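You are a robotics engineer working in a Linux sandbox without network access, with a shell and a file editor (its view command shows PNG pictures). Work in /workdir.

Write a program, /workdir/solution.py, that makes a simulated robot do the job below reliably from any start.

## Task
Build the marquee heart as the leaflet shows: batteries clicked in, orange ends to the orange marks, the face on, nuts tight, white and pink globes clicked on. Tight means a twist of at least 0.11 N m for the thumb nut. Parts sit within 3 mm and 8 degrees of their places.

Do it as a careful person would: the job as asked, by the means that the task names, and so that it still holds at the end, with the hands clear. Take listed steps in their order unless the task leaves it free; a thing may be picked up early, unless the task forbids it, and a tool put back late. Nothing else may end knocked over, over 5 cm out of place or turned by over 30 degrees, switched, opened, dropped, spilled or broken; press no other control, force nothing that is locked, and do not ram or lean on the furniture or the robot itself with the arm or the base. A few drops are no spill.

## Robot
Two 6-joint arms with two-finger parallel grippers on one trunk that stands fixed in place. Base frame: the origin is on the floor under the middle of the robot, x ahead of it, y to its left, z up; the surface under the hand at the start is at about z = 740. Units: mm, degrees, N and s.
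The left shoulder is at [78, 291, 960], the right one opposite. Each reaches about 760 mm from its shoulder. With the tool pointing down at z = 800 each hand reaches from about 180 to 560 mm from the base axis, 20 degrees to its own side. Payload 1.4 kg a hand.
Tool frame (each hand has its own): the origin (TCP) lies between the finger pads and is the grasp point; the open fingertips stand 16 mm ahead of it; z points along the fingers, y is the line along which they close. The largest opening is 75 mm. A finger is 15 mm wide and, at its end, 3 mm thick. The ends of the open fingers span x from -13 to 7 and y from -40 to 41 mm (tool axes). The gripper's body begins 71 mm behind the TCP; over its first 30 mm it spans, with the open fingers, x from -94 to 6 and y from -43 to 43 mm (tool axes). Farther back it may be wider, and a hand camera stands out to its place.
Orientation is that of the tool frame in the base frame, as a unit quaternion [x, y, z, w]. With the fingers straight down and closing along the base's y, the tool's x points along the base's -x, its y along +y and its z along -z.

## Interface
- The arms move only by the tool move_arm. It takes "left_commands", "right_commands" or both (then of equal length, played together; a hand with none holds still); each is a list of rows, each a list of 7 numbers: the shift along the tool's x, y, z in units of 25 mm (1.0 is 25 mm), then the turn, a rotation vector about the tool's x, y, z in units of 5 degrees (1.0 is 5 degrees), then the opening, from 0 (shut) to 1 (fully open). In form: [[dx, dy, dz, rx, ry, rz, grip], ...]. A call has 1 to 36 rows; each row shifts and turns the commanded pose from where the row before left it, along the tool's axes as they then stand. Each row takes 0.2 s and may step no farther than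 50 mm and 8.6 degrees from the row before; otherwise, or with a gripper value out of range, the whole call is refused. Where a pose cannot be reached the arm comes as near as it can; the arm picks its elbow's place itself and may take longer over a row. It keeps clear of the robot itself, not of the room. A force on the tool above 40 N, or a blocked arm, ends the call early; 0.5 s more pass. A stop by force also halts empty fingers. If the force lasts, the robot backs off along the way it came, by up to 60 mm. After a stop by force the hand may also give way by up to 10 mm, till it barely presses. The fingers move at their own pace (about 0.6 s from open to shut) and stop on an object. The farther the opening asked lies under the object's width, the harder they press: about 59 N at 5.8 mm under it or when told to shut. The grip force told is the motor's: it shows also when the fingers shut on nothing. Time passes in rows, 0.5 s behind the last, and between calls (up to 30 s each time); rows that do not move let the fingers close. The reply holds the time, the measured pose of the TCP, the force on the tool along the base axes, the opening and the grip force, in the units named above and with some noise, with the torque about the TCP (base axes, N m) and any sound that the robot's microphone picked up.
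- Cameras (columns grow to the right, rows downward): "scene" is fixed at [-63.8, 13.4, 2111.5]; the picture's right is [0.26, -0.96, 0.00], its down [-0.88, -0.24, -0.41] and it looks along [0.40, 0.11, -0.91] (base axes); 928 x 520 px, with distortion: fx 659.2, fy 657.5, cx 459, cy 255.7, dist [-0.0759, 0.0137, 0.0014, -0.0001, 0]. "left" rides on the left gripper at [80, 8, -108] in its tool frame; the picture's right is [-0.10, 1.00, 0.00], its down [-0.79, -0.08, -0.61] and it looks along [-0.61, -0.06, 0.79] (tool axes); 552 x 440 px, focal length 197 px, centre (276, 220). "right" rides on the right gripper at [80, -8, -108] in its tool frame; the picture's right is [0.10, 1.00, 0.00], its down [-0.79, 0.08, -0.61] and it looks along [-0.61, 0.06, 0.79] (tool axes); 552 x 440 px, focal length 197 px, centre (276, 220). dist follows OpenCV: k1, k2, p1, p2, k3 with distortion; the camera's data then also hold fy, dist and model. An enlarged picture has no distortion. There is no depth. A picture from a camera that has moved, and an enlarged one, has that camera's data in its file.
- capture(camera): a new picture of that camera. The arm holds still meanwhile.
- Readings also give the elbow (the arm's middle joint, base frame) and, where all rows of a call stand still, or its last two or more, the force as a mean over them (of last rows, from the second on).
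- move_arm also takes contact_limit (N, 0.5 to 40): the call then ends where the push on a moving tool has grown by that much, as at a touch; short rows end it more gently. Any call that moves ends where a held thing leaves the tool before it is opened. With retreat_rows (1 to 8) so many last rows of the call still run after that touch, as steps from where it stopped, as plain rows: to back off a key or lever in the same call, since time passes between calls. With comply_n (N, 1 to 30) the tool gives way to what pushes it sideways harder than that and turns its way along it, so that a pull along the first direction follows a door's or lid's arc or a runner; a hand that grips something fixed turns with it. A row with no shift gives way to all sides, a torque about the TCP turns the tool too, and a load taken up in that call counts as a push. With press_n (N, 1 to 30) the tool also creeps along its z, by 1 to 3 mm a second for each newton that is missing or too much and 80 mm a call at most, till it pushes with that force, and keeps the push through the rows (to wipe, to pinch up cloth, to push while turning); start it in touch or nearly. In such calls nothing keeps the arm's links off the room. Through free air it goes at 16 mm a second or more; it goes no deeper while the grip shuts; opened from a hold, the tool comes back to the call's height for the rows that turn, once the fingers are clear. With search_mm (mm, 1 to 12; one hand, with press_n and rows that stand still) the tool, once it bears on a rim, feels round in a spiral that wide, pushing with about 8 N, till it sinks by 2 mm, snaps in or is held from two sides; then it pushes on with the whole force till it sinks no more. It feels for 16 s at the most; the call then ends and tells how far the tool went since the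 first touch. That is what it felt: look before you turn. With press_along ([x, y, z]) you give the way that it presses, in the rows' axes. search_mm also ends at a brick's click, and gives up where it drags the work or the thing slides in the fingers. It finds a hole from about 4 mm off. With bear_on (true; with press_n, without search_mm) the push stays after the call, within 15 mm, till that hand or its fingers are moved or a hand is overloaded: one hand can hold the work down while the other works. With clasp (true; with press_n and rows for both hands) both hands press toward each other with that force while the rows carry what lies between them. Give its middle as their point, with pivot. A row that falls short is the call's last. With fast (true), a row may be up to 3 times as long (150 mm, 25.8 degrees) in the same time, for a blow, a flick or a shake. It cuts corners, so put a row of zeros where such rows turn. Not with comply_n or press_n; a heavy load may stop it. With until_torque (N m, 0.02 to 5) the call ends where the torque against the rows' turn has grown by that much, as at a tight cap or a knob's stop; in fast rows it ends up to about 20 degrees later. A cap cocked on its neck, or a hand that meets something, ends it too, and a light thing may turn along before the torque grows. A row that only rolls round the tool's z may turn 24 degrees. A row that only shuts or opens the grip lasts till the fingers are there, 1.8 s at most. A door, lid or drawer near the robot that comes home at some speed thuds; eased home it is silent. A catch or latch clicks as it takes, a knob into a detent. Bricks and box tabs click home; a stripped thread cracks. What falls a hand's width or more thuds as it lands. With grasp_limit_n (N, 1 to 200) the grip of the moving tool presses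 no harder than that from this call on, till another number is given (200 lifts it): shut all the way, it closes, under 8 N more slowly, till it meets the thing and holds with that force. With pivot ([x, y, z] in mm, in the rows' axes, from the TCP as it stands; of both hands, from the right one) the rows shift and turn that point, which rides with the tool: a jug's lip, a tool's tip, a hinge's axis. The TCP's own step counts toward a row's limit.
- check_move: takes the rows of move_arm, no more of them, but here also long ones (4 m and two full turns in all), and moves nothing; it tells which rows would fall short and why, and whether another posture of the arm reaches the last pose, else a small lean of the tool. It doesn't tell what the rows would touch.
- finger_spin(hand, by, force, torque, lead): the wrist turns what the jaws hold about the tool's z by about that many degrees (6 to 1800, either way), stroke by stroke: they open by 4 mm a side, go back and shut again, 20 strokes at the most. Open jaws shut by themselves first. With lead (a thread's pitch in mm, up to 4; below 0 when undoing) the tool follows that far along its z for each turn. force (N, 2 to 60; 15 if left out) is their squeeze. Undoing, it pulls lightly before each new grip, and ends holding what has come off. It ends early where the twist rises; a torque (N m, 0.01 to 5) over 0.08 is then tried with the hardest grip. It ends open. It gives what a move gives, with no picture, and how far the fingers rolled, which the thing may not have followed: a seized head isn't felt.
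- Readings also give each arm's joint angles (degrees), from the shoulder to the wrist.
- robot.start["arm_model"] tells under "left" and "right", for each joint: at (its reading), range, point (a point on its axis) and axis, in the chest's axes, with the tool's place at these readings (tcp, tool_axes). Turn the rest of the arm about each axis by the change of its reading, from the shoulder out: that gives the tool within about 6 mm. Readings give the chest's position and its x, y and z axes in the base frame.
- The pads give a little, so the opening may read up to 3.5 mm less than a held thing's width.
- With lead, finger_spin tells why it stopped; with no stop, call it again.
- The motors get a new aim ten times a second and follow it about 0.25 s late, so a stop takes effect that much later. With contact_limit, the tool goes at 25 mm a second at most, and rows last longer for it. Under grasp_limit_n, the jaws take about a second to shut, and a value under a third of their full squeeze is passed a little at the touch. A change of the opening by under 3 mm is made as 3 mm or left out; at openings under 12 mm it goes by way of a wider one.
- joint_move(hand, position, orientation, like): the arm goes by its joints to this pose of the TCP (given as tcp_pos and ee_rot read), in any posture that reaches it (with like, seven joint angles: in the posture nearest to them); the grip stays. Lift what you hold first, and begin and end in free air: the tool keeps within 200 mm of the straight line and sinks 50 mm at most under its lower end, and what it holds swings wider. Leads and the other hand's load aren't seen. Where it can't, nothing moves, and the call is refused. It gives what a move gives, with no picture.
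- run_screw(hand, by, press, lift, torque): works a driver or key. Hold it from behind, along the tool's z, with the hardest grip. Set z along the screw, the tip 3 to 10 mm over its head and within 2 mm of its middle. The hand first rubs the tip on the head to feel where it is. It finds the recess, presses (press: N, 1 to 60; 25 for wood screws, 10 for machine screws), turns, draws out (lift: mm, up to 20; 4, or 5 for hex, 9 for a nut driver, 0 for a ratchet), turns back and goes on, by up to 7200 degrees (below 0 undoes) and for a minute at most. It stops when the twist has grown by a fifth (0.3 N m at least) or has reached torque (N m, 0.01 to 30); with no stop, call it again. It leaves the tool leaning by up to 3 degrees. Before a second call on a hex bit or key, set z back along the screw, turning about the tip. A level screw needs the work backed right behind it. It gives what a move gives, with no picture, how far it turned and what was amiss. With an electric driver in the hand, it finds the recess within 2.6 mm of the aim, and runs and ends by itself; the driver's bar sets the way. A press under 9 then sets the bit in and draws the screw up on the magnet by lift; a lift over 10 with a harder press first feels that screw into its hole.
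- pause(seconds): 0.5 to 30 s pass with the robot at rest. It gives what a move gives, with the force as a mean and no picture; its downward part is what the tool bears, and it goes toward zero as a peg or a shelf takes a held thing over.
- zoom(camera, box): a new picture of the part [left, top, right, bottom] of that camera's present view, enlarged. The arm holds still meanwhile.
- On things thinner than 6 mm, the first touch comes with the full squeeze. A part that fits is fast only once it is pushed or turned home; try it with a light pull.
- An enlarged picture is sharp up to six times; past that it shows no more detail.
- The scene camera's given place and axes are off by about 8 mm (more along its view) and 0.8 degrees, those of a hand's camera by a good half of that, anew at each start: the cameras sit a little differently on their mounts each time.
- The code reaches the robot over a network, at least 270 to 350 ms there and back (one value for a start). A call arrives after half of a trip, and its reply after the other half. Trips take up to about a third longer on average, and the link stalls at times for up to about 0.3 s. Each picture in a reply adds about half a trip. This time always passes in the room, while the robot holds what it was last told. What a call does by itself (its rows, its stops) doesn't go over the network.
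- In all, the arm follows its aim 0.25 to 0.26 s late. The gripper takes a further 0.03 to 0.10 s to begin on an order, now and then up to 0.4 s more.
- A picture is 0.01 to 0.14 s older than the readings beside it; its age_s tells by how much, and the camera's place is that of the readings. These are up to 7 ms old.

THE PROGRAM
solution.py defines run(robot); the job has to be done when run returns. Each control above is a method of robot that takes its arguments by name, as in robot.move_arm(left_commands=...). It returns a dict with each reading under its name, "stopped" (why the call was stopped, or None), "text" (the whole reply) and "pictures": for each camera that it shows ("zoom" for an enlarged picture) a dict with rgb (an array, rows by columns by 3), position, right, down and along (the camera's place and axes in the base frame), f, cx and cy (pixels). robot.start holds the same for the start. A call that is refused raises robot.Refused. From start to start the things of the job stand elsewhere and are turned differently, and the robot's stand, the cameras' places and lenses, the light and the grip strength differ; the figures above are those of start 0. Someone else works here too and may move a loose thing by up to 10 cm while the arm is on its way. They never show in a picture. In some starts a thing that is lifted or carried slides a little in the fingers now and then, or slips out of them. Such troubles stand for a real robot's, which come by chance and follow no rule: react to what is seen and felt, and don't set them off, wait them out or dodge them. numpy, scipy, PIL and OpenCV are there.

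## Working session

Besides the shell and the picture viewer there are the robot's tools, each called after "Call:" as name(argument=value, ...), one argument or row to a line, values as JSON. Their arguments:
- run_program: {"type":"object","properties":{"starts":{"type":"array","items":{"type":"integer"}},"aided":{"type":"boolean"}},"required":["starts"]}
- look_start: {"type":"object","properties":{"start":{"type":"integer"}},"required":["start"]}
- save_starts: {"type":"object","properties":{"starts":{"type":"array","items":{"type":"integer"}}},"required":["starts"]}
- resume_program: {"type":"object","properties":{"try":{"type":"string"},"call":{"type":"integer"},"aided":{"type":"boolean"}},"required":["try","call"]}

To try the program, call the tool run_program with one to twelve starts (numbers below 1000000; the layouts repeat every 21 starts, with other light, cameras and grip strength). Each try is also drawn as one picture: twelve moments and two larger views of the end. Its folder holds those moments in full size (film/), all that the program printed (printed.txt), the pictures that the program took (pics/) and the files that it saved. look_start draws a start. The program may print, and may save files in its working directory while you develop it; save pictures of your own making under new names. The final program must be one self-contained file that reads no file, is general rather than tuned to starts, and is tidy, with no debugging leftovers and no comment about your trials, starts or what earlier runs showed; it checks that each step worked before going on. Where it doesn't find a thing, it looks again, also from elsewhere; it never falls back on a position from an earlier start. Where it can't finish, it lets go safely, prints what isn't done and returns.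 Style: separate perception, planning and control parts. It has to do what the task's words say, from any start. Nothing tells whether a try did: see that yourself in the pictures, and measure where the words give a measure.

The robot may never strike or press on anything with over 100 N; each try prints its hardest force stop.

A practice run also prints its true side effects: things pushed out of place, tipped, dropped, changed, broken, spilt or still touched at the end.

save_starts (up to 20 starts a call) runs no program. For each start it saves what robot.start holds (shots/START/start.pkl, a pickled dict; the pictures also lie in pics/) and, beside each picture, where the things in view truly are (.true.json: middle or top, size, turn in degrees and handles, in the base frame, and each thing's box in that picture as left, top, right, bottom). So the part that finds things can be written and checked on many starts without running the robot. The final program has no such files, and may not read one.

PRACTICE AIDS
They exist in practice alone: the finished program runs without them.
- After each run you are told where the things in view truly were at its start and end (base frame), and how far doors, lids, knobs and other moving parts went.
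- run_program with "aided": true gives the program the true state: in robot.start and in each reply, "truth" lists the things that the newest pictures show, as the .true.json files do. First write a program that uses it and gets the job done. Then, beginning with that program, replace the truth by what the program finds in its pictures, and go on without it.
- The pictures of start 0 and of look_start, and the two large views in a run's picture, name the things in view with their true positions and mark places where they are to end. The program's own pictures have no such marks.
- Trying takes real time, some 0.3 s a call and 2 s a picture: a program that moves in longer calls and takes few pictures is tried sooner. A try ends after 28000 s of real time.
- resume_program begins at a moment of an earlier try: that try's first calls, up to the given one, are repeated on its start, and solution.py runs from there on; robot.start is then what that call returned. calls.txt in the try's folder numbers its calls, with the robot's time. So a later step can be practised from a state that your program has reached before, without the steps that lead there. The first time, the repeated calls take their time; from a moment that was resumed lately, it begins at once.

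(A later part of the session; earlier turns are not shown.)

View /tmp/m1.png

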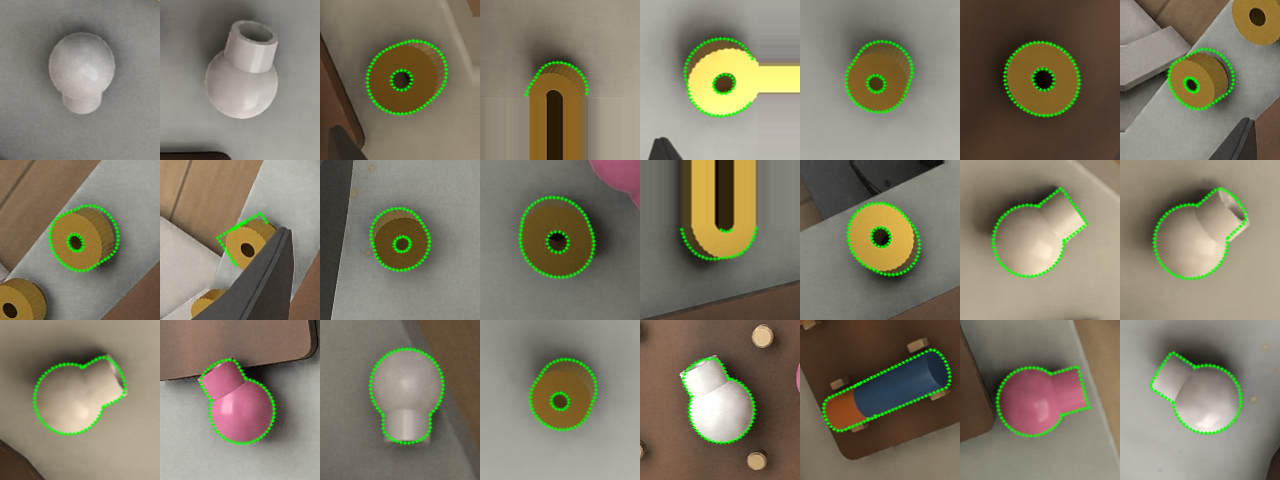

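```bash
cd /workdir && ls -la . src dev tools runs && cat src/10_geometry.py
```

```text
.:
total 68
drwxr-xr-x  9 agent agent  4096 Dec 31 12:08 .
drwxr-xr-x 22 root  root   4096 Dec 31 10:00 ..
drwxr-xr-x  2 agent agent  4096 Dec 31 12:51 dev
drwxr-xr-x  2 agent agent  4096 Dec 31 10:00 pics
drwxr-xr-x 21 agent agent  4096 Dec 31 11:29 runs
drwxr-xr-x 26 agent agent  4096 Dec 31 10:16 shots
-rw-r--r--  1 agent agent 27724 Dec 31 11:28 solution.py
drwxr-xr-x  2 agent agent  4096 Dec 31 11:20 src
drwxr-xr-x  3 agent agent  4096 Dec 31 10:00 start0
drwxr-xr-x  2 agent agent  4096 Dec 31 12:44 tools

dev:
total 68
drwxr-xr-x 2 agent agent 4096 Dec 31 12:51 .
drwxr-xr-x 9 agent agent 4096 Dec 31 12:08 ..
-rw-r--r-- 1 agent agent 4505 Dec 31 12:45 CAL.pkl
-rw-r--r-- 1 agent agent 1059 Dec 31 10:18 e1.py
-rw-r--r-- 1 agent agent 1078 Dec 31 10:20 e2.py
-rw-r--r-- 1 agent agent 2740 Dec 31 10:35 e3.py
-rw-r--r-- 1 agent agent 1931 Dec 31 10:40 e4.py
-rw-r--r-- 1 agent agent 1453 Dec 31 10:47 e5.py
-rw-r--r-- 1 agent agent 2993 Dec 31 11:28 e6.py
-rw-r--r-- 1 agent agent 3631 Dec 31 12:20 geo.py
-rw-r--r-- 1 agent agent 4290 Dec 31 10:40 kin.py
-rw-r--r-- 1 agent agent 3044 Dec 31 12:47 load.py
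-rw-r--r-- 1 agent agent 1598 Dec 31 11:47 log.py
-rw-r--r-- 1 agent agent 1618 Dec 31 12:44 models.py
-rw-r--r-- 1 agent agent 1271 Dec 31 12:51 t_close.py

runs:
total 84
drwxr-xr-x 21 agent agent 4096 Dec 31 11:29 .
drwxr-xr-x  9 agent agent 4096 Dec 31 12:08 ..
drwxr-xr-x  4 agent agent 4096 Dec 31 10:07 003_start12
drwxr-xr-x  4 agent agent 4096 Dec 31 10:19 005_start12
drwxr-xr-x  4 agent agent 4096 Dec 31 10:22 006_start1
drwxr-xr-x  4 agent agent 4096 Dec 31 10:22 006_start10
drwxr-xr-x  4 agent agent 4096 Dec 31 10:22 006_start20
drwxr-xr-x  4 agent agent 4096 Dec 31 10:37 007_start12
drwxr-xr-x  4 agent agent 4096 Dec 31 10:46 008_start12
drwxr-xr-x  4 agent agent 4096 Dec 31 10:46 008_start4
drwxr-xr-x  4 agent agent 4096 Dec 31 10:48 009_start12
drwxr-xr-x  4 agent agent 4096 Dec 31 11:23 010_start0
drwxr-xr-x  4 agent agent 4096 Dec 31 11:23 010_start3
drwxr-xr-x  4 agent agent 4096 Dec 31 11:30 011_start0
drwxr-xr-x  4 agent agent 4096 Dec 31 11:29 011_start12
drwxr-xr-x  4 agent agent 4096 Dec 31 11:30 011_start17
drwxr-xr-x  4 agent agent 4096 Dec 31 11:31 011_start26
drwxr-xr-x  4 agent agent 4096 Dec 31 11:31 011_start3
drwxr-xr-x  4 agent agent 4096 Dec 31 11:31 011_start31
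drwxr-xr-x  4 agent agent 4096 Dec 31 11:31 011_start35
drwxr-xr-x  4 agent agent 4096 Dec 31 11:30 011_start8

src:
total 64
drwxr-xr-x 2 agent agent  4096 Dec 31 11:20 .
drwxr-xr-x 9 agent agent  4096 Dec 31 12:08 ..
-rw-r--r-- 1 agent agent 12503 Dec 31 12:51 10_geometry.py
-rw-r--r-- 1 agent agent 20796 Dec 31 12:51 20_perception.py
-rw-r--r-- 1 agent agent  5440 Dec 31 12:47 30_planning.py
-rw-r--r-- 1 agent agent  4507 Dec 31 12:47 40_control.py

tools:
total 20
drwxr-xr-x 2 agent agent 4096 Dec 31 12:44 .
drwxr-xr-x 9 agent agent 4096 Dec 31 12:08 ..
-rwxr-xr-x 1 agent agent  342 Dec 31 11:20 build.sh
-rw-r--r-- 1 agent agent  474 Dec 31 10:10 mont.py
-rw-r--r-- 1 agent agent  444 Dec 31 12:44 rep.py
"""Builds the marquee heart: batteries, face, thumb nuts, white globes, pink globes.

Parts of this file: geometry and models, perception, planning, control, the job.
Lengths are in mm, angles in radians, and poses are 4 x 4 matrices in the base frame.
"""
from dataclasses import dataclass, field
from functools import cache
from itertools import product

import cv2
import numpy as np
from scipy import ndimage
from scipy.optimize import least_squares
from scipy.spatial.transform import Rotation

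cv2.setNumThreads(1)

# ======================================================================================
# Geometry and models
# ======================================================================================

DEG = np.pi / 180
X, Y, Z = np.eye(3)
TABLE = 740.0
GRID_ORIGIN, GRID_SHAPE = np.array([60, -680]), (840, 1480)  # maps of the table: 1 mm cells, x by y
WALL = 255  # on a map, this height stands for any height


def length(v):
    return np.linalg.norm(v, axis=-1)


def unit(v):
    v = np.asarray(v, float)
    return v / np.maximum(length(v), 1e-9)[..., None]


def turn(vector):
    """Rotation matrices of rotation vectors."""
    vector = np.asarray(vector, float)
    return Rotation.from_rotvec(vector.reshape(-1, 3)).as_matrix().reshape(*vector.shape[:-1], 3, 3)


def about(axis, angle):
    return turn(np.asarray(angle, float)[..., None] * axis)


def turn_vector(rotation):
    return Rotation.from_matrix(rotation.reshape(-1, 3, 3)).as_rotvec().reshape(rotation.shape[:-1])


def angle_between(a, b):
    return np.arctan2(length(np.cross(a, b)), np.sum(a * b, -1))


def swing(a, b):
    """The shortest rotation that takes direction a to direction b."""
    return about(unit(np.cross(a, b)), angle_between(a, b))


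def frame(rotation=np.eye(3), position=(0, 0, 0)):
    position = np.asarray(position, float)
    pose = np.zeros(np.broadcast_shapes(rotation.shape[:-2], position.shape[:-1]) + (4, 4))
    pose[..., :3, :3], pose[..., :3, 3], pose[..., 3, 3] = rotation, position, 1
    return pose


def frame_along(axis, position):
    """A pose whose z is the given axis and whose y is level."""
    axis = unit(axis)
    side = unit(np.cross(Z, axis + 1e-6 * X))
    return frame(np.stack([np.cross(side, axis), side, axis], -1), position)


def rot(pose):
    return pose[..., :3, :3]


def pos(pose):
    return pose[..., :3, 3]


def axis_of(pose):
    return pose[..., :3, 2]


def yaw_of(pose):
    return np.arctan2(pose[..., 1, 0], pose[..., 0, 0])


def inverse(pose):
    back = np.swapaxes(rot(pose), -1, -2)
    return frame(back, -(back @ pos(pose)[..., None])[..., 0])


def shifted(pose, offset):
    return frame(rot(pose), pos(pose) + offset)


def nudged(pose, twist):
    """The pose shifted by twist[:3] and turned about its own origin by twist[3:]."""
    return frame(turn(twist[..., 3:]) @ rot(pose), pos(pose) + twist[..., :3])


def twist_between(start, end):
    return np.concatenate([pos(end) - pos(start),
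                           turn_vector(rot(end) @ np.swapaxes(rot(start), -1, -2))], -1)


def carry(pose, points):
    """Points given in a pose's own frame (or in each of many poses), in the outer frame."""
    points = np.asarray(points, float)
    if points.ndim == 1:
        return rot(pose) @ points + pos(pose)
    return points @ np.swapaxes(rot(pose), -1, -2) + pos(pose)[..., None, :]


def at_height(xy, z):
    xy = np.asarray(xy, float)[..., :2]
    return np.concatenate([xy, np.broadcast_to(z, xy.shape[:-1])[..., None]], -1)


def circle(count):
    angles = np.arange(count) * 2 * np.pi / count
    return np.c_[np.cos(angles), np.sin(angles)]


def lathe(*rings, centre=(0, 0), count=28):
    """Corner points of a convex solid of revolution with these (radius, z) rings."""
    return np.concatenate([at_height(circle(count) * r + centre, z) for r, z in rings])


def mirrored(half):
    """Completes the right half of a heart figure, listed from the tip to the notch."""
    return np.array(half + [(-x, y) for x, y in half[::-1] if x > 0])


def along_polygon(corners, spacing):
    """Points along an anticlockwise polygon, with its outward normals."""
    points, normals = [], []
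    for a, b in zip(corners, np.roll(corners, -1, 0)):
        count = max(1, round(length(b - a) / spacing))
        points += [a + (b - a) * (i + 0.5) / count for i in range(count)]
        normals += [unit([b[1] - a[1], a[0] - b[0]])] * count
    return np.array(points), np.array(normals)


# The kit. Box and face have their origin in the middle of the underside and the tip toward -y.
LOBE = (52.06, 39.11) + 65.94 * circle(24)[np.arange(-3, 10)]
OUTLINE = mirrored([(0.0, -109.2), (6.85, -106.46), *LOBE, (0.0, 78.75)])
POSTS = mirrored([(0.0, -74.35), (30.45, -41.54), (60.92, -8.72), (88.37, 26.21), (78.54, 67.23),
                  (36.98, 74.42), (0.0, 51.88)])
STUDS = np.array([(0.0, -33.0), (52.05, 33.05), (-52.05, 33.05)])
HOLDERS = np.array([(0.0, -8.3), (0.0, 27.7)])
BOX_WALL, BOX_FLOOR, BOX_HEIGHT = 3.8, 3.0, 24.0
FACE_WALL, FACE_PLATE, FACE_HEIGHT = 3.8, 1.5, 15.3
DECK = BOX_HEIGHT + FACE_PLATE
POST_RADIUS, POST_SHOULDER, POST_TIP_RADIUS, POST_TOP = 4.5, 34.0, 2.5, 36.5
LED_RADIUS, LED_TOP = 2.6, 37.0
STUD_RADIUS, STUD_TOP = 3.0, 35.0
POST_HOLE, STUD_HOLE = 5.43, 3.56
HOLDER_TOP, HOLDER_END = 15.5, 27.5

# Loose parts have their z along their axis: a globe's from the neck to the ball (origin in the
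# middle of the ball), a battery's toward its orange end.
BALL, NECK_RADIUS, NECK_END = 12.45, 7.65, 19.6
NUT_RADIUS, NUT_HALF, NUT_BORE = 10.4, 7.3, 3.0
CELL_RADIUS, CELL_HALF, CELL_BAND = 6.85, 24.1, 9.0
BOARD_HEIGHT, PEG_HEIGHT = 8.0, 6.0

# The hand, in the tool frame.
FULL_OPENING = 75.0
TOOL_DOWN = np.diag([-1.0, 1.0, -1.0])


def finger_section(z):
    """A finger's least x and its thickness at this z."""
    return -4.5 - 0.85 * (16 - z), np.interp(z, (-54, -10, 16), (23, 7, 3))


def hand_solids(opening):
    """Corner points of the convex pieces of the hand that its own camera can see."""
    solids = [np.array(list(product((-94, 8), (-47, 47), (-63, -95))), float),
              np.array(list(product((-74, -14), (-30, 30), (-90, -150))), float)]
    for side, span in product((-1, 1), ((16, -10), (-10, -54, -70))):
        corners = []
        for z in span:
            back, thick = finger_section(z)
            corners += product((back, 6), (side * opening / 2, side * (opening / 2 + thick)), [z])
        solids.append(np.array(corners))
    return solids


class ArmModel:
    """Kinematics of one arm, with the errors of its readings and of its camera's mount.

    Joints: base, shoulder, elbow, wrist pitch, wrist yaw, roll.
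    """

    LOW = np.array([-120, -88, 2, -88, -88, -118]) * DEG
    HIGH = np.array([120, 118, 175, 88, 88, 118]) * DEG
    BACKLASH = np.array([0.13, 0.01, 0.01, 0.02, 0.06, 0.01]) * DEG
    SAG = np.array([0, 0.06, 0.02, 0.47, 0.65, 0]) * DEG  # per N m of gravity
    LINKS = np.array([(20, 0, 0), (0, 0, 264), (-60, 0, 245), (0, 0, 74), (0, 0, 0), (44, 0, 166.3)])
    AXES = np.array([Z, Y, Y, Y, -X, Z])
    MASSES = ((1, 1.4, (0, 0, 132)), (2, 1.0, (-30, 0, 122)), (3, 0.47, (0, 0, 37)),
              (4, 1.1, (0, 0, 59)))  # link, kg, centre
    # Expected size of the errors: joint zeros, sag, the camera's shift and turn, the base's.
    SPREAD = np.r_[np.array([0.5, 1, 1, 3, 1.5, 3, 0.03, 0.06, 0.12, 0.3]) * DEG,
                   [7.0] * 3, [0.4 * DEG] * 3, 14, 6, 4, np.array([0.3, 1, 0.1]) * DEG]

    def __init__(self, hand, start):
        self.hand = hand
        self.sign = 1 if hand == "left" else -1
        points = np.array(start["arm_model"][hand]["point"])
        self.nominal_base = frame(position=np.round(start["chest position"]) + at_height(points[0], points[1][2]))
        picture = start["pictures"][hand]
        self.errors = np.zeros(len(self.SPREAD))
        self.nominal_mount = inverse(self.read_pose(start)) @ camera_pose(picture)

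    @property
    def base(self):
        return nudged(self.nominal_base, self.errors[16:22])

    @property
    def mount(self):
        return nudged(self.nominal_mount, self.errors[10:16])

    def chain(self, q, base):
        """Place and rotation of each link, and the pose of the tool."""
        place, rotation = np.broadcast_to(pos(base), q.shape[:-1] + (3,)), rot(base)
        turns = turn(q[..., None] * self.AXES)
        places, rotations = [], []
        for i, link in enumerate(self.LINKS):
            rotation = rotation @ turns[..., i, :, :]
            places.append(place)
            rotations.append(rotation)
            place = place + rotation @ link
        return np.stack(places, -2), np.stack(rotations, -3), frame(rotation, place)

    def forward(self, q):
        return self.chain(q, self.base)[2]

    def jacobian(self, q, point):
        places, rotations, _ = self.chain(q, self.nominal_base)
        axes = (rotations @ self.AXES[..., None])[..., 0]
        return np.r_[np.cross(axes, point - places).T, axes.T]

    def solve(self, pose):
        """Joint angles for tool poses (NaN where out of reach)."""
        pose = inverse(self.base) @ pose
        wrist = carry(pose, -self.LINKS[5])
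        heading = np.arctan2(wrist[..., 1], wrist[..., 0])
        local = about(Z, -heading) @ rot(pose)
        yaw = np.arcsin(np.clip(local[..., 1, 2], -1, 1))
        pitch = np.arctan2(local[..., 0, 2], local[..., 2, 2]) % (2 * np.pi)
        roll = np.arctan2(local[..., 1, 0], local[..., 1, 1])
        out = length(wrist[..., :2]) - self.LINKS[0, 0] - self.LINKS[3, 2] * np.sin(pitch)
        up = wrist[..., 2] - self.LINKS[3, 2] * np.cos(pitch)
        upper, fore = length(self.LINKS[1:3])
        with np.errstate(invalid="ignore"):
            bend = np.arccos((out ** 2 + up ** 2 - upper ** 2 - fore ** 2) / (2 * upper * fore))
        shoulder = np.arctan2(out, up) - np.arctan2(fore * np.sin(bend), upper + fore * np.cos(bend))
        elbow = bend - np.arctan2(self.LINKS[2, 0], self.LINKS[2, 2])
        return np.stack([heading, shoulder, elbow, pitch - shoulder - elbow, yaw, roll], -1)

    def leeway(self, pose):
        """Degrees left to the nearest joint limit or to the stretched arm; below 0 if out of reach."""
        q, zeros = self.solve(pose), self.errors[:6]
        room = np.minimum(q - self.LOW - zeros.clip(min=0), self.HIGH + zeros.clip(max=0) - q) / DEG
        room[..., 2] = np.minimum(room[..., 2], (q[..., 2] / DEG - 22) / 2)
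        return np.nan_to_num(room.min(-1), nan=-99.0)

    def deviation(self, q, slack):
        """True minus read joint angles. slack (-1 to 1) is the side of the backlash taken up."""
        places, rotations, _ = self.chain(q, self.base)
        axes = (rotations @ self.AXES[..., None])[..., 0]
        torque = np.zeros(q.shape)
        for link, mass, centre in self.MASSES:
            lever = (places[..., link, :] + rotations[..., link, :, :] @ centre)[..., None, :] - places
            moment = lever[..., 0] * axes[..., 1] - lever[..., 1] * axes[..., 0]
            torque += 9.81e-3 * mass * moment * (np.arange(6) <= link)
        sag = self.SAG + np.r_[0, self.errors[6:10], 0]
        return self.errors[:6] + sag * torque - self.BACKLASH * slack

    def true_pose(self, q, slack):
        return self.forward(q + self.deviation(q, slack))

    def read_pose(self, reply):
        rotation = Rotation.from_quat(reply[self.hand + "_ee_rot"]).as_matrix()
        return frame(rotation, reply[self.hand + "_tcp_pos"])

    def read_joints(self, reply):
        """Joint angles from all the rounded readings together."""
        told = np.array(reply[self.hand + "_joint angles"])
        q = np.array([-self.sign * told[0], told[1], told[3], told[4],
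                      self.sign * (told[5] - 90), -self.sign * told[6]]) * DEG
        places, _, tool = self.chain(q, self.nominal_base)
        elbow = self.jacobian(q, places[2])[:3] * (np.arange(6) < 2)
        slopes = np.r_[self.jacobian(q, pos(tool)), elbow, np.eye(6)]
        misses = np.r_[twist_between(tool, self.read_pose(reply)),
                       reply[self.hand + "_elbow"] - places[2], np.zeros(6)]
        noise = np.repeat([0.1, 0.04 * DEG, 0.1, 0.04 * DEG, 0.04 * DEG], 3)
        return q + np.linalg.lstsq(slopes / noise[:, None], misses / noise, rcond=None)[0]


def camera_pose(picture):
    axes = np.array([picture["right"], picture["down"], picture["along"]], float).T
    return frame(Rotation.from_matrix(axes).as_matrix(), picture["position"])
```

```bash
cd /workdir && cat src/20_perception.py
```

```text
# ======================================================================================
# Perception
# ======================================================================================

PICTURE = np.array([552, 440])

# Weights of red, green and blue in which a thing is brighter than what lies round it.
REDNESS, WARMTH, LIGHT = np.array([1.0, -1.0, 0.0]), np.array([1.0, 0.0, -1.0]), np.array([0.2, 0.4, 0.4])
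PINKNESS, BRASS = np.array([0.5, -1.4, 0.9]), np.array([0.1, 1.1, -1.2])
WHITE_ON_RED, WHITE_ON_WOOD = np.array([-0.5, 1.0, 0.0]), np.array([-0.7, 0.0, 1.0])


def grey_of(rgb, tint=np.ones(3), tolerance=0.4):
    """The colour that the grey table has in a picture, given a rough idea of it."""
    colours = np.asarray(rgb, float)[::6, ::6].reshape(-1, 3)
    evened = colours * tint.mean() / tint
    grey = colours[(evened.min(1) > 80) & (np.ptp(evened, axis=1) < tolerance * evened.max(1))]
    return np.median(grey, 0) if len(grey) > 300 else 160 * tint / tint.mean()


class View:
    """A hand camera's picture, with the state of the arm that took it."""

    def __init__(self, picture, tint, model, q, slack, opening):
        self.model, self.q, self.slack, self.opening = model, q, slack, opening
        self.f, self.centre = picture["f"], np.array([picture["cx"], picture["cy"]]) - 0.5
        self.rgb = np.asarray(picture["rgb"], np.uint8)
        self.grey = grey_of(self.rgb, tint, 0.15)
        self.smooth = cv2.GaussianBlur(self.rgb, (0, 0), 0.8)
        self.place()
        self.open = cv2.rectangle(np.ones(PICTURE[::-1], np.uint8), (0, 0), PICTURE - 1, 0, 5)
        for part in hand_solids(opening):
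            hull = self.hull(carry(self.tool, part))
            cv2.polylines(cv2.fillConvexPoly(self.open, hull, 0), [hull], True, 0, 3 + round(self.f / 70))

    def place(self):
        """Works out where the picture was taken, by the arm's model as it now stands."""
        self.tool = self.model.true_pose(self.q, self.slack)
        self.camera = self.tool @ self.model.mount
        self.eye = pos(self.camera)

    def depth(self, points):
        return np.maximum((points - self.eye) @ axis_of(self.camera), 1)

    def project(self, points):
        seen = (points - self.eye) @ rot(self.camera)
        return seen[..., :2] / np.maximum(seen[..., 2:], 1) * self.f + self.centre

    def rays(self, pixels):
        return at_height((pixels - self.centre) / self.f, 1) @ rot(self.camera).T

    def on_level(self, pixels, z):
        rays = self.rays(pixels)
        return self.eye + rays * ((z - self.eye[2]) / np.minimum(rays[..., 2], -1e-3))[..., None]

    def colours(self, pixels):
        """The colours at a grid of pixels, with the table's grey as 1."""
        rgb = cv2.remap(self.smooth, pixels.astype(np.float32), None, cv2.INTER_LINEAR,
                        borderMode=cv2.BORDER_REPLICATE)
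        return rgb / self.grey.astype(np.float32)

    def hull(self, corners):
        return cv2.convexHull(np.round(np.clip(self.project(corners), -2e4, 2e4)).astype(np.int32))

    def shows(self, points):
        """Which of these points are in the picture and not behind the hand."""
        return lookup(self.open, self.project(points)) > 0

    def cover(self, solids):
        """For each pixel, the depth of the nearest of these solids; 0 on the hand and the border."""
        depths = self.open * np.int16(9999)
        for depth, i in sorted(((self.depth(solid.mean(0)), i) for i, solid in enumerate(solids)), reverse=True):
            cv2.fillConvexPoly(depths, self.hull(solids[i]), int(depth))
        return depths * self.open


def lookup(image, pixels):
    pixels = np.round(np.clip(pixels, 0, PICTURE - 1)).astype(int)
    return image[pixels[..., 1], pixels[..., 0]]


@dataclass
class Shape:
    """What a thing looks like: convex solids and upright walls, each with its colour weights."""
    solids: list  # (corners, weights or None if its outline isn't used)
    walls: list = field(default_factory=list)  # (points, normals, z if seen, z if turned away, weights)
    may_be_darker: bool = False

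    def edges(self, view, pose, others):
        """Points on the outlines in view, with their normals in the picture and their colour weights."""
        solids = [carry(pose, corners) for corners, _ in self.solids]
        parts = []
        for corners, (_, weights) in zip(solids, self.solids):
            if weights is not None:
                parts.append((*silhouette(view, corners), weights, -14))
        eye = carry(inverse(pose), view.eye)[:2]
        for points, normals, z_seen, z_away, weights in self.walls:
            points = at_height(points, np.where(np.sum((eye - points) * normals, 1) > 0, z_seen, z_away))
            ahead = points + at_height(normals[:, ::-1] * (1, -1), 0)
            points, ahead = carry(pose, points), carry(pose, ahead)
            parts.append((points, view.project(ahead) - view.project(points), weights, 14))
        counts = [len(part[0]) for part in parts]
        points, tangents = (np.concatenate([part[i] for part in parts]) for i in (0, 1))
        weights, nearer = (np.repeat([part[i] for part in parts], counts, 0) for i in (2, 3))
        normals = unit(tangents[:, ::-1] * (1, -1))
        cover = view.cover([*solids, *others])
        clear = lookup(cover, view.project(points) + 3 * normals) > np.maximum(view.depth(points) - nearer, 0)
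        return points[clear], normals[clear], weights[clear]


def silhouette(view, corners):
    """Points round a convex solid's outline, with its tangents in the picture."""
    pixels = np.clip(view.project(corners), -2e4, 2e4)
    order = cv2.convexHull(pixels.astype(np.float32), returnPoints=False)[:, 0]
    order = np.r_[order, order[0]]
    sides = np.diff(pixels[order], axis=0)
    gone = np.r_[0, np.cumsum(length(sides))]
    marks = np.linspace(0, gone[-1], int(np.clip(gone[-1] / 4, 6, 100)), endpoint=False)
    points = np.stack([np.interp(marks, gone, corners[order, i]) for i in range(3)], 1)
    return points, sides[np.clip(np.searchsorted(gone, marks) - 1, 0, None)]


def find_edges(view, points, normals, weights, reach, may_be_darker=False):
    """How many pixels out along each normal the picture's edge lies, and its contrast."""
    steps = np.maximum(reach * view.f / view.depth(points), 3.0) / 14
    offsets = steps[:, None] * np.arange(-18, 19)
    colours = view.colours(view.project(points)[:, None] + offsets[..., None] * normals[:, None])
    profile = np.sum(colours * weights[:, None], -1)
    gap = int(np.clip(round(1.2 / np.median(steps)), 1, 3))
    fall = ndimage.gaussian_filter1d(np.roll(profile, gap, 1) - np.roll(profile, -gap, 1), gap / 3, axis=1)
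    fall = np.maximum(fall, -0.7 * may_be_darker * fall)
    best = 5 + np.argmax((fall * np.exp(-(np.arange(-18, 19) / 18) ** 2))[:, 5:-5], 1)
    before, peak, after = (fall[np.arange(len(best)), best + i] for i in (-1, 0, 1))
    fine = np.clip((after - before) / np.maximum(2 * (2 * peak - before - after), 1e-6), -1, 1)
    return (best - 18 + fine) * steps, peak


@dataclass
class Sighting:
    """A pose fitted to pictures, of which view is the last."""
    view: View
    camera: np.ndarray  # where the camera was taken to be
    pose: np.ndarray
    weight: np.ndarray  # inverse covariance of a twist of the pose, from the pictures alone
    count: int  # edge points that should show
    share: float  # of those, how many do

    @property
    def merit(self):
        return self.count * (self.share - 0.5)


def edge_misses(view, shape, pose, others, reach):
    """For each point of the outline: its offset, the trust in it, pixels per mm, and its slopes."""
    points, normals, weights = shape.edges(view, pose, others)
    if len(points) < 3:
        return np.zeros((0, 10))
    offsets, contrast = find_edges(view, points, normals, weights, reach, shape.may_be_darker)
    scale = view.f / view.depth(points)
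    lean = np.sum(normals * (view.project(points) - view.centre), 1) / view.f
    push = np.c_[normals, -lean] @ rot(view.camera).T * scale[:, None]
    trust = np.clip((contrast - 0.015) / 0.04, 0, 1)
    return np.c_[offsets, trust, scale, push, np.cross(points - pos(pose), push), np.ones(len(push))]


def fit(views, shape, guess, spread, others=(), reaches=(4, 2, 1)):
    """Fits a shape's edges to pictures. spread is how far off the guess may be, as a twist.

    Edges are sought within each of the reaches (mm) in turn. A seventh unknown takes up blur.
    """
    prior = np.diag(1 / np.r_[spread, 0.25] ** 2)
    pose = guess
    for reach in reaches:
        misses = np.concatenate([edge_misses(view, shape, pose, others, reach) for view in views])
        if len(misses) < 8:
            return Sighting(views[-1], views[-1].camera, guess, np.zeros((6, 6)), len(misses), 0.0)
        (offsets, trust, scale), slopes, step = misses[:, :3].T, misses[:, 3:], np.zeros(7)
        for tolerance in np.geomspace(reach, reach / 4, 5):
            tolerance = np.maximum(tolerance * scale, 1.0)
            belief = trust / (1 + ((offsets - slopes @ step) / tolerance) ** 2) ** 2 / tolerance ** 2
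            weight = slopes.T @ (belief[:, None] * slopes)
            pull = prior @ np.r_[twist_between(pose, guess), 0]
            step = np.linalg.solve(weight + prior, slopes.T @ (belief * offsets) + pull)
        pose = nudged(pose, step[:6])
    share = np.mean(trust * (np.abs(offsets - slopes @ step) < np.maximum(0.45 * scale, 1.2)))
    weight = weight[:6, :6] - np.outer(weight[:6, 6], weight[6, :6]) / (weight[6, 6] + prior[6, 6])
    return Sighting(views[-1], views[-1].camera, pose, weight, len(misses), share)


def inset(corners, by):
    """A polygon with its sides moved inward."""
    sides = unit(np.roll(corners, -1, 0) - corners)[:, ::-1] * (1, -1)
    before = np.roll(sides, 1, 0)
    return corners - by * (sides + before) / (1 + np.sum(sides * before, 1))[:, None]


def rim_solids(wall, low, high):
    ring = np.stack([OUTLINE, inset(OUTLINE, wall)], 1)
    pieces = np.concatenate([ring, np.roll(ring, -1, 0)], 1)
    return [(np.r_[at_height(piece, low), at_height(piece, high)], None) for piece in pieces]


def post_solids(foot, weights):
    stem = ((POST_RADIUS, foot), (POST_RADIUS, POST_SHOULDER), (POST_TIP_RADIUS, POST_TOP))
    return [(lathe(*stem, centre=post), weights) for post in POSTS]


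def hole_walls(centres, radius, z_seen, z_away, weights):
    return [(centre + radius * circle(16), -circle(16), z_seen, z_away, weights) for centre in centres]


def make_shapes():
    outer, outward = along_polygon(OUTLINE, 4)
    inner, inward = along_polygon(inset(OUTLINE, BOX_WALL)[::-1], 4)
    leds = [lathe((LED_RADIUS, POST_TOP), (LED_RADIUS, LED_TOP), centre=post) for post in POSTS]
    studs = [lathe((STUD_RADIUS, DECK), (STUD_RADIUS, STUD_TOP), centre=stud) for stud in STUDS]
    spacers = [lathe((6, BOX_FLOOR), (6, BOX_HEIGHT), centre=stud) for stud in STUDS]
    holders = [at_height(holder, 0) + list(product((-29, 29), (-10.5, 10.5), (BOX_FLOOR, HOLDER_TOP)))
               for holder in HOLDERS]
    ball = lathe(*(BALL * circle(40)[np.arange(-10, 11)]), count=40)
    neck = lathe((NECK_RADIUS, -NECK_END), (NECK_RADIUS, -9))
    return {
        "box": Shape(rim_solids(BOX_WALL, 0, BOX_HEIGHT) + post_solids(BOX_FLOOR, WHITE_ON_WOOD)
                     + [(solid, None) for solid in leds + studs + spacers + holders],
                     [(outer, outward, BOX_HEIGHT, BOX_HEIGHT, WARMTH + 0.15 * LIGHT),
                      (inner, inward, BOX_HEIGHT, BOX_HEIGHT, 0.5 * WARMTH + 0.5 * LIGHT)]),
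        "face": Shape(rim_solids(FACE_WALL, 0, FACE_HEIGHT),
                      [(outer, outward, 0, FACE_HEIGHT, REDNESS)]
                      + hole_walls(POSTS, POST_HOLE, 0, FACE_PLATE, REDNESS)
                      + hole_walls(STUDS, STUD_HOLE, 0, FACE_PLATE, REDNESS)),
        "heart": Shape(rim_solids(FACE_WALL, BOX_HEIGHT, BOX_HEIGHT + FACE_HEIGHT)
                       + post_solids(DECK, WHITE_ON_RED) + [(led, WHITE_ON_RED) for led in leds]
                       + [(stud, -REDNESS) for stud in studs],
                       [(outer, outward, BOX_HEIGHT, BOX_HEIGHT + FACE_HEIGHT, REDNESS)]),
        "white globe": Shape([(ball, LIGHT), (neck, LIGHT)], may_be_darker=True),
        "pink globe": Shape([(ball, PINKNESS), (neck, PINKNESS)]),
        "nut": Shape([(lathe((NUT_RADIUS, -NUT_HALF), (NUT_RADIUS, NUT_HALF), count=40), BRASS)],
                     hole_walls([(0, 0)], NUT_BORE, NUT_HALF, NUT_HALF, np.array([0.6, 0.4, 0]))),
        "battery": Shape([(lathe((CELL_RADIUS, -CELL_HALF), (CELL_RADIUS, CELL_BAND)), -WARMTH),
                          (lathe((CELL_RADIUS, CELL_BAND), (CELL_RADIUS, CELL_HALF)), WARMTH)]),
    }


SHAPES = make_shapes()


def spread_of(across, up, tilt, yaw):
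    """How far off a pose may be, from mm and degrees."""
    return np.array([across, across, up, tilt * DEG, tilt * DEG, yaw * DEG])


def from_above(view, points):
    """The picture's colours at a grid of points, and which of the points are in view."""
    return view.colours(view.project(points)), view.shows(points)


def find_heart(view, kind, centre, radius):
    """The best match of the box, the face or the two together, within a radius of a point."""
    cell = 3.0
    ticks = np.arange(-radius - 150, radius + 150, cell)
    grid = np.stack(np.meshgrid(ticks, ticks), -1) + centre[:2]
    colours, seen = from_above(view, at_height(grid, TABLE + {"face": 10, "box": 16, "heart": 34}[kind]))
    red, green, blue = np.moveaxis(colours, -1, 0)
    alike = (blue < 0.8 * red) & (green > 0.72 * red) if kind == "box" else green + blue < 0.95 * red
    evidence = (seen * (2.0 * alike - 1)).astype(np.float32)
    matches = []
    for yaw in np.arange(0, 360, 8) * DEG:
        inside = np.zeros((101, 101), np.float32)
        cv2.fillPoly(inside, [np.round(OUTLINE @ about(Z, yaw)[:2, :2].T / cell + 50).astype(np.int32)], 1)
        template = 3 * inside - 2 * cv2.dilate(inside, np.ones((9, 9)))
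        _, score, _, corner = cv2.minMaxLoc(cv2.matchTemplate(evidence, template, cv2.TM_CCORR))
        matches.append((score, yaw, tuple(grid[corner[1] + 50, corner[0] + 50])))
    sightings = [fit([view], SHAPES[kind], frame(about(Z, yaw), at_height(place, TABLE)),
                     spread_of(20, 20, 4, 10), reaches=(16, 12, 8, 5, 3, 2, 1))
                 for _, yaw, place in sorted(matches)[-5:]]
    return max(sightings, key=lambda sighting: sighting.merit)


def calibrate(models, landmarks):
    """Fits the arms' errors to lists of sightings, each list of one thing that lay flat on the table.

    Returns the poses of those things.
    """
    size = len(ArmModel.SPREAD)
    floor = np.diag(spread_of(0.3, 0.3, 0.1, 0.1) ** 2)
    groups = []
    for model in models:
        seen = [(i, s) for i, sightings in enumerate(landmarks) for s in sightings if s.view.model is model]
        columns = [(i, s.view.q, s.view.slack, s.camera, s.pose,
                    np.linalg.inv(np.linalg.cholesky(np.linalg.inv(s.weight) + floor))) for i, s in seen]
        groups.append([np.array(column) for column in zip(*columns)])

    def adopt(values):
        for i, model in enumerate(models):
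            model.errors = values[i * size:(i + 1) * size] * model.SPREAD
        places = values[len(models) * size:].reshape(-1, 3)
        return frame(about(Z, places[:, 2] * DEG), at_height(places, TABLE))

    def misses(values):
        poses = adopt(values)
        parts = [values[:len(models) * size]]
        for model, (index, q, slack, camera, pose, scale) in zip(models, groups):
            expected = camera @ inverse(model.true_pose(q, slack) @ model.mount) @ poses[index]
            miss = (scale @ twist_between(pose, expected)[..., None])[..., 0]
            parts.append((miss / (1 + (length(miss)[:, None] / 5) ** 2) ** 0.25).ravel())
        return np.concatenate(parts)

    first = [model.errors / model.SPREAD for model in models]
    first += [np.r_[pos(seen[-1].pose)[:2], yaw_of(seen[-1].pose) / DEG] for seen in landmarks]
    return adopt(least_squares(misses, np.concatenate(first), max_nfev=25, ftol=1e-4).x)


@dataclass(eq=False)
class Thing:
    kind: str
    pose: np.ndarray
    quality: float = 0.0  # how well it was seen

    @property
    def centre(self):
        return pos(self.pose)

    @property
    def axis(self):
        return axis_of(self.pose)

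    @property
    def solids(self):
        return [carry(self.pose, corners) for corners, _ in SHAPES[self.kind].solids]


def looks_like(kind, colours):
    """Which colours are those of this kind of thing (of a battery: its blue part)."""
    red, green, blue = np.moveaxis(colours, -1, 0)
    if kind == "white globe":
        return (green > 0.7) & (red < 1.22 * green) & (blue > 0.8 * green) & (blue < 1.12 * red)
    if kind == "pink globe":
        return (red > 1.25 * green) & (blue > 1.1 * green) & (blue > 0.5 * red) & (red > 0.45)
    if kind == "nut":
        return (green - blue > 0.33 * red) & (green > 0.6 * red) & (red > 0.2)
    if kind == "orange":
        return (green < 0.66 * red) & (green > 0.42 * red) & (blue < 0.62 * green) & (red > 0.6)
    return (blue > 1.4 * red) & (blue > 0.3)


def roundness(view, light, grid, cell):
    """For each point of a grid, how much of a ball's outline shows round it."""
    slope = np.stack(np.gradient(light)[::-1], -1)
    slope = (slope / np.maximum(length(slope), 0.03)[..., None]).astype(np.float32)
    lean = (grid - view.eye)[..., :2] / (view.eye - grid)[..., 2:]
    cells = np.stack(np.indices(light.shape)[::-1], -1)
    total = 0
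    for way in circle(20):
        stretched = way + lean * (lean @ way / (1 + np.hypot(1, length(lean))))[..., None]
        there = cv2.remap(slope, (cells + stretched * BALL / cell).astype(np.float32), None, cv2.INTER_NEAREST)
        total = total + (there @ way) ** 4 / 20
    return cv2.GaussianBlur(total, (0, 0), 0.7) - 0.1


def spots(view, kind, centre, radius):
    """Points near centre where the picture has a patch of that kind's colour and size."""
    cell = 1.5
    ticks = np.arange(-radius - 24, radius + 24, cell)
    grid = at_height(np.stack(np.meshgrid(ticks, ticks), -1) + centre[:2], centre[2])
    colours, seen = from_above(view, grid)
    alike = (looks_like(kind, colours) & seen).astype(np.float32)
    score = cv2.GaussianBlur(alike, (0, 0), 6 / cell)
    if kind == "white globe":
        score = (score > 0.75) * roundness(view, colours @ LIGHT, grid, cell)
    peaks = (score == ndimage.maximum_filter(score, 13)) & (score > 0.33) & (length(grid - centre) < radius)
    patches, count = ndimage.label(ndimage.binary_dilation(peaks, iterations=2))
    return [grid[patches == i].mean(0) for i in range(1, count + 1)]


def likely_poses(view, kind, spot):
    """The ways in which a thing that shows at this spot may be lying."""
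    around = at_height(circle(12), 0)
    if kind == "nut":
        axes = [Z] + [axis for axis in at_height(circle(16), 0) if axis @ (view.eye - spot) > 0]
    elif kind == "battery":
        orange = looks_like("orange", view.colours(view.project(
            spot + np.arange(12, 42, 2)[:, None, None] * at_height(circle(72), 0))))
        axis = at_height(circle(72), 0)[np.argmax(ndimage.uniform_filter1d(orange.mean(0), 5, mode="wrap"))]
        return [frame_along(axis, spot + shift * axis) for shift in (0, 4, 8, 12, 16)]
    else:
        axes = [Z, *(around + 0.15 * Z), *(around[::2] - 0.7 * Z), *(around[1::2] + Z)]
    return [frame_along(axis, spot) for axis in axes]


def has_colour(view, thing):
    middle = thing.centre - (thing.kind == "battery") * 8 * thing.axis
    ring = view.project(middle) + circle(16) * 5.5 * view.f / view.depth(middle)
    return looks_like(thing.kind, view.colours(ring[None])).mean() > 0.45


def identify(views, kind, spot, others=(), depth=5):
    """The thing of that kind at a spot, if the pictures bear it out. Its height is known within depth."""
    shape = SHAPES[kind]
    if "globe" in kind:
        ball = fit(views, Shape(shape.solids[:1]), frame(position=spot), spread_of(5, depth, 1, 1), others, (5, 3, 2))
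        if ball.share < 0.4:
            return None
        spot = pos(ball.pose)
    spread = spread_of(4, depth, 15 if "globe" in kind else 1.5, 20)
    tries = [fit(views, shape, guess, spread, others, (5, 2.5)) for guess in likely_poses(views[-1], kind, spot)]
    tries = [fit(views, shape, first.pose, spread, others, (2, 1))
             for first in sorted(tries, key=lambda sighting: sighting.merit)[-4:]]
    best = max(tries, key=lambda sighting: sighting.merit)
    thing = Thing(kind, best.pose, best.share)
    return thing if best.share > 0.5 and best.count > 14 and has_colour(views[-1], thing) else None
```

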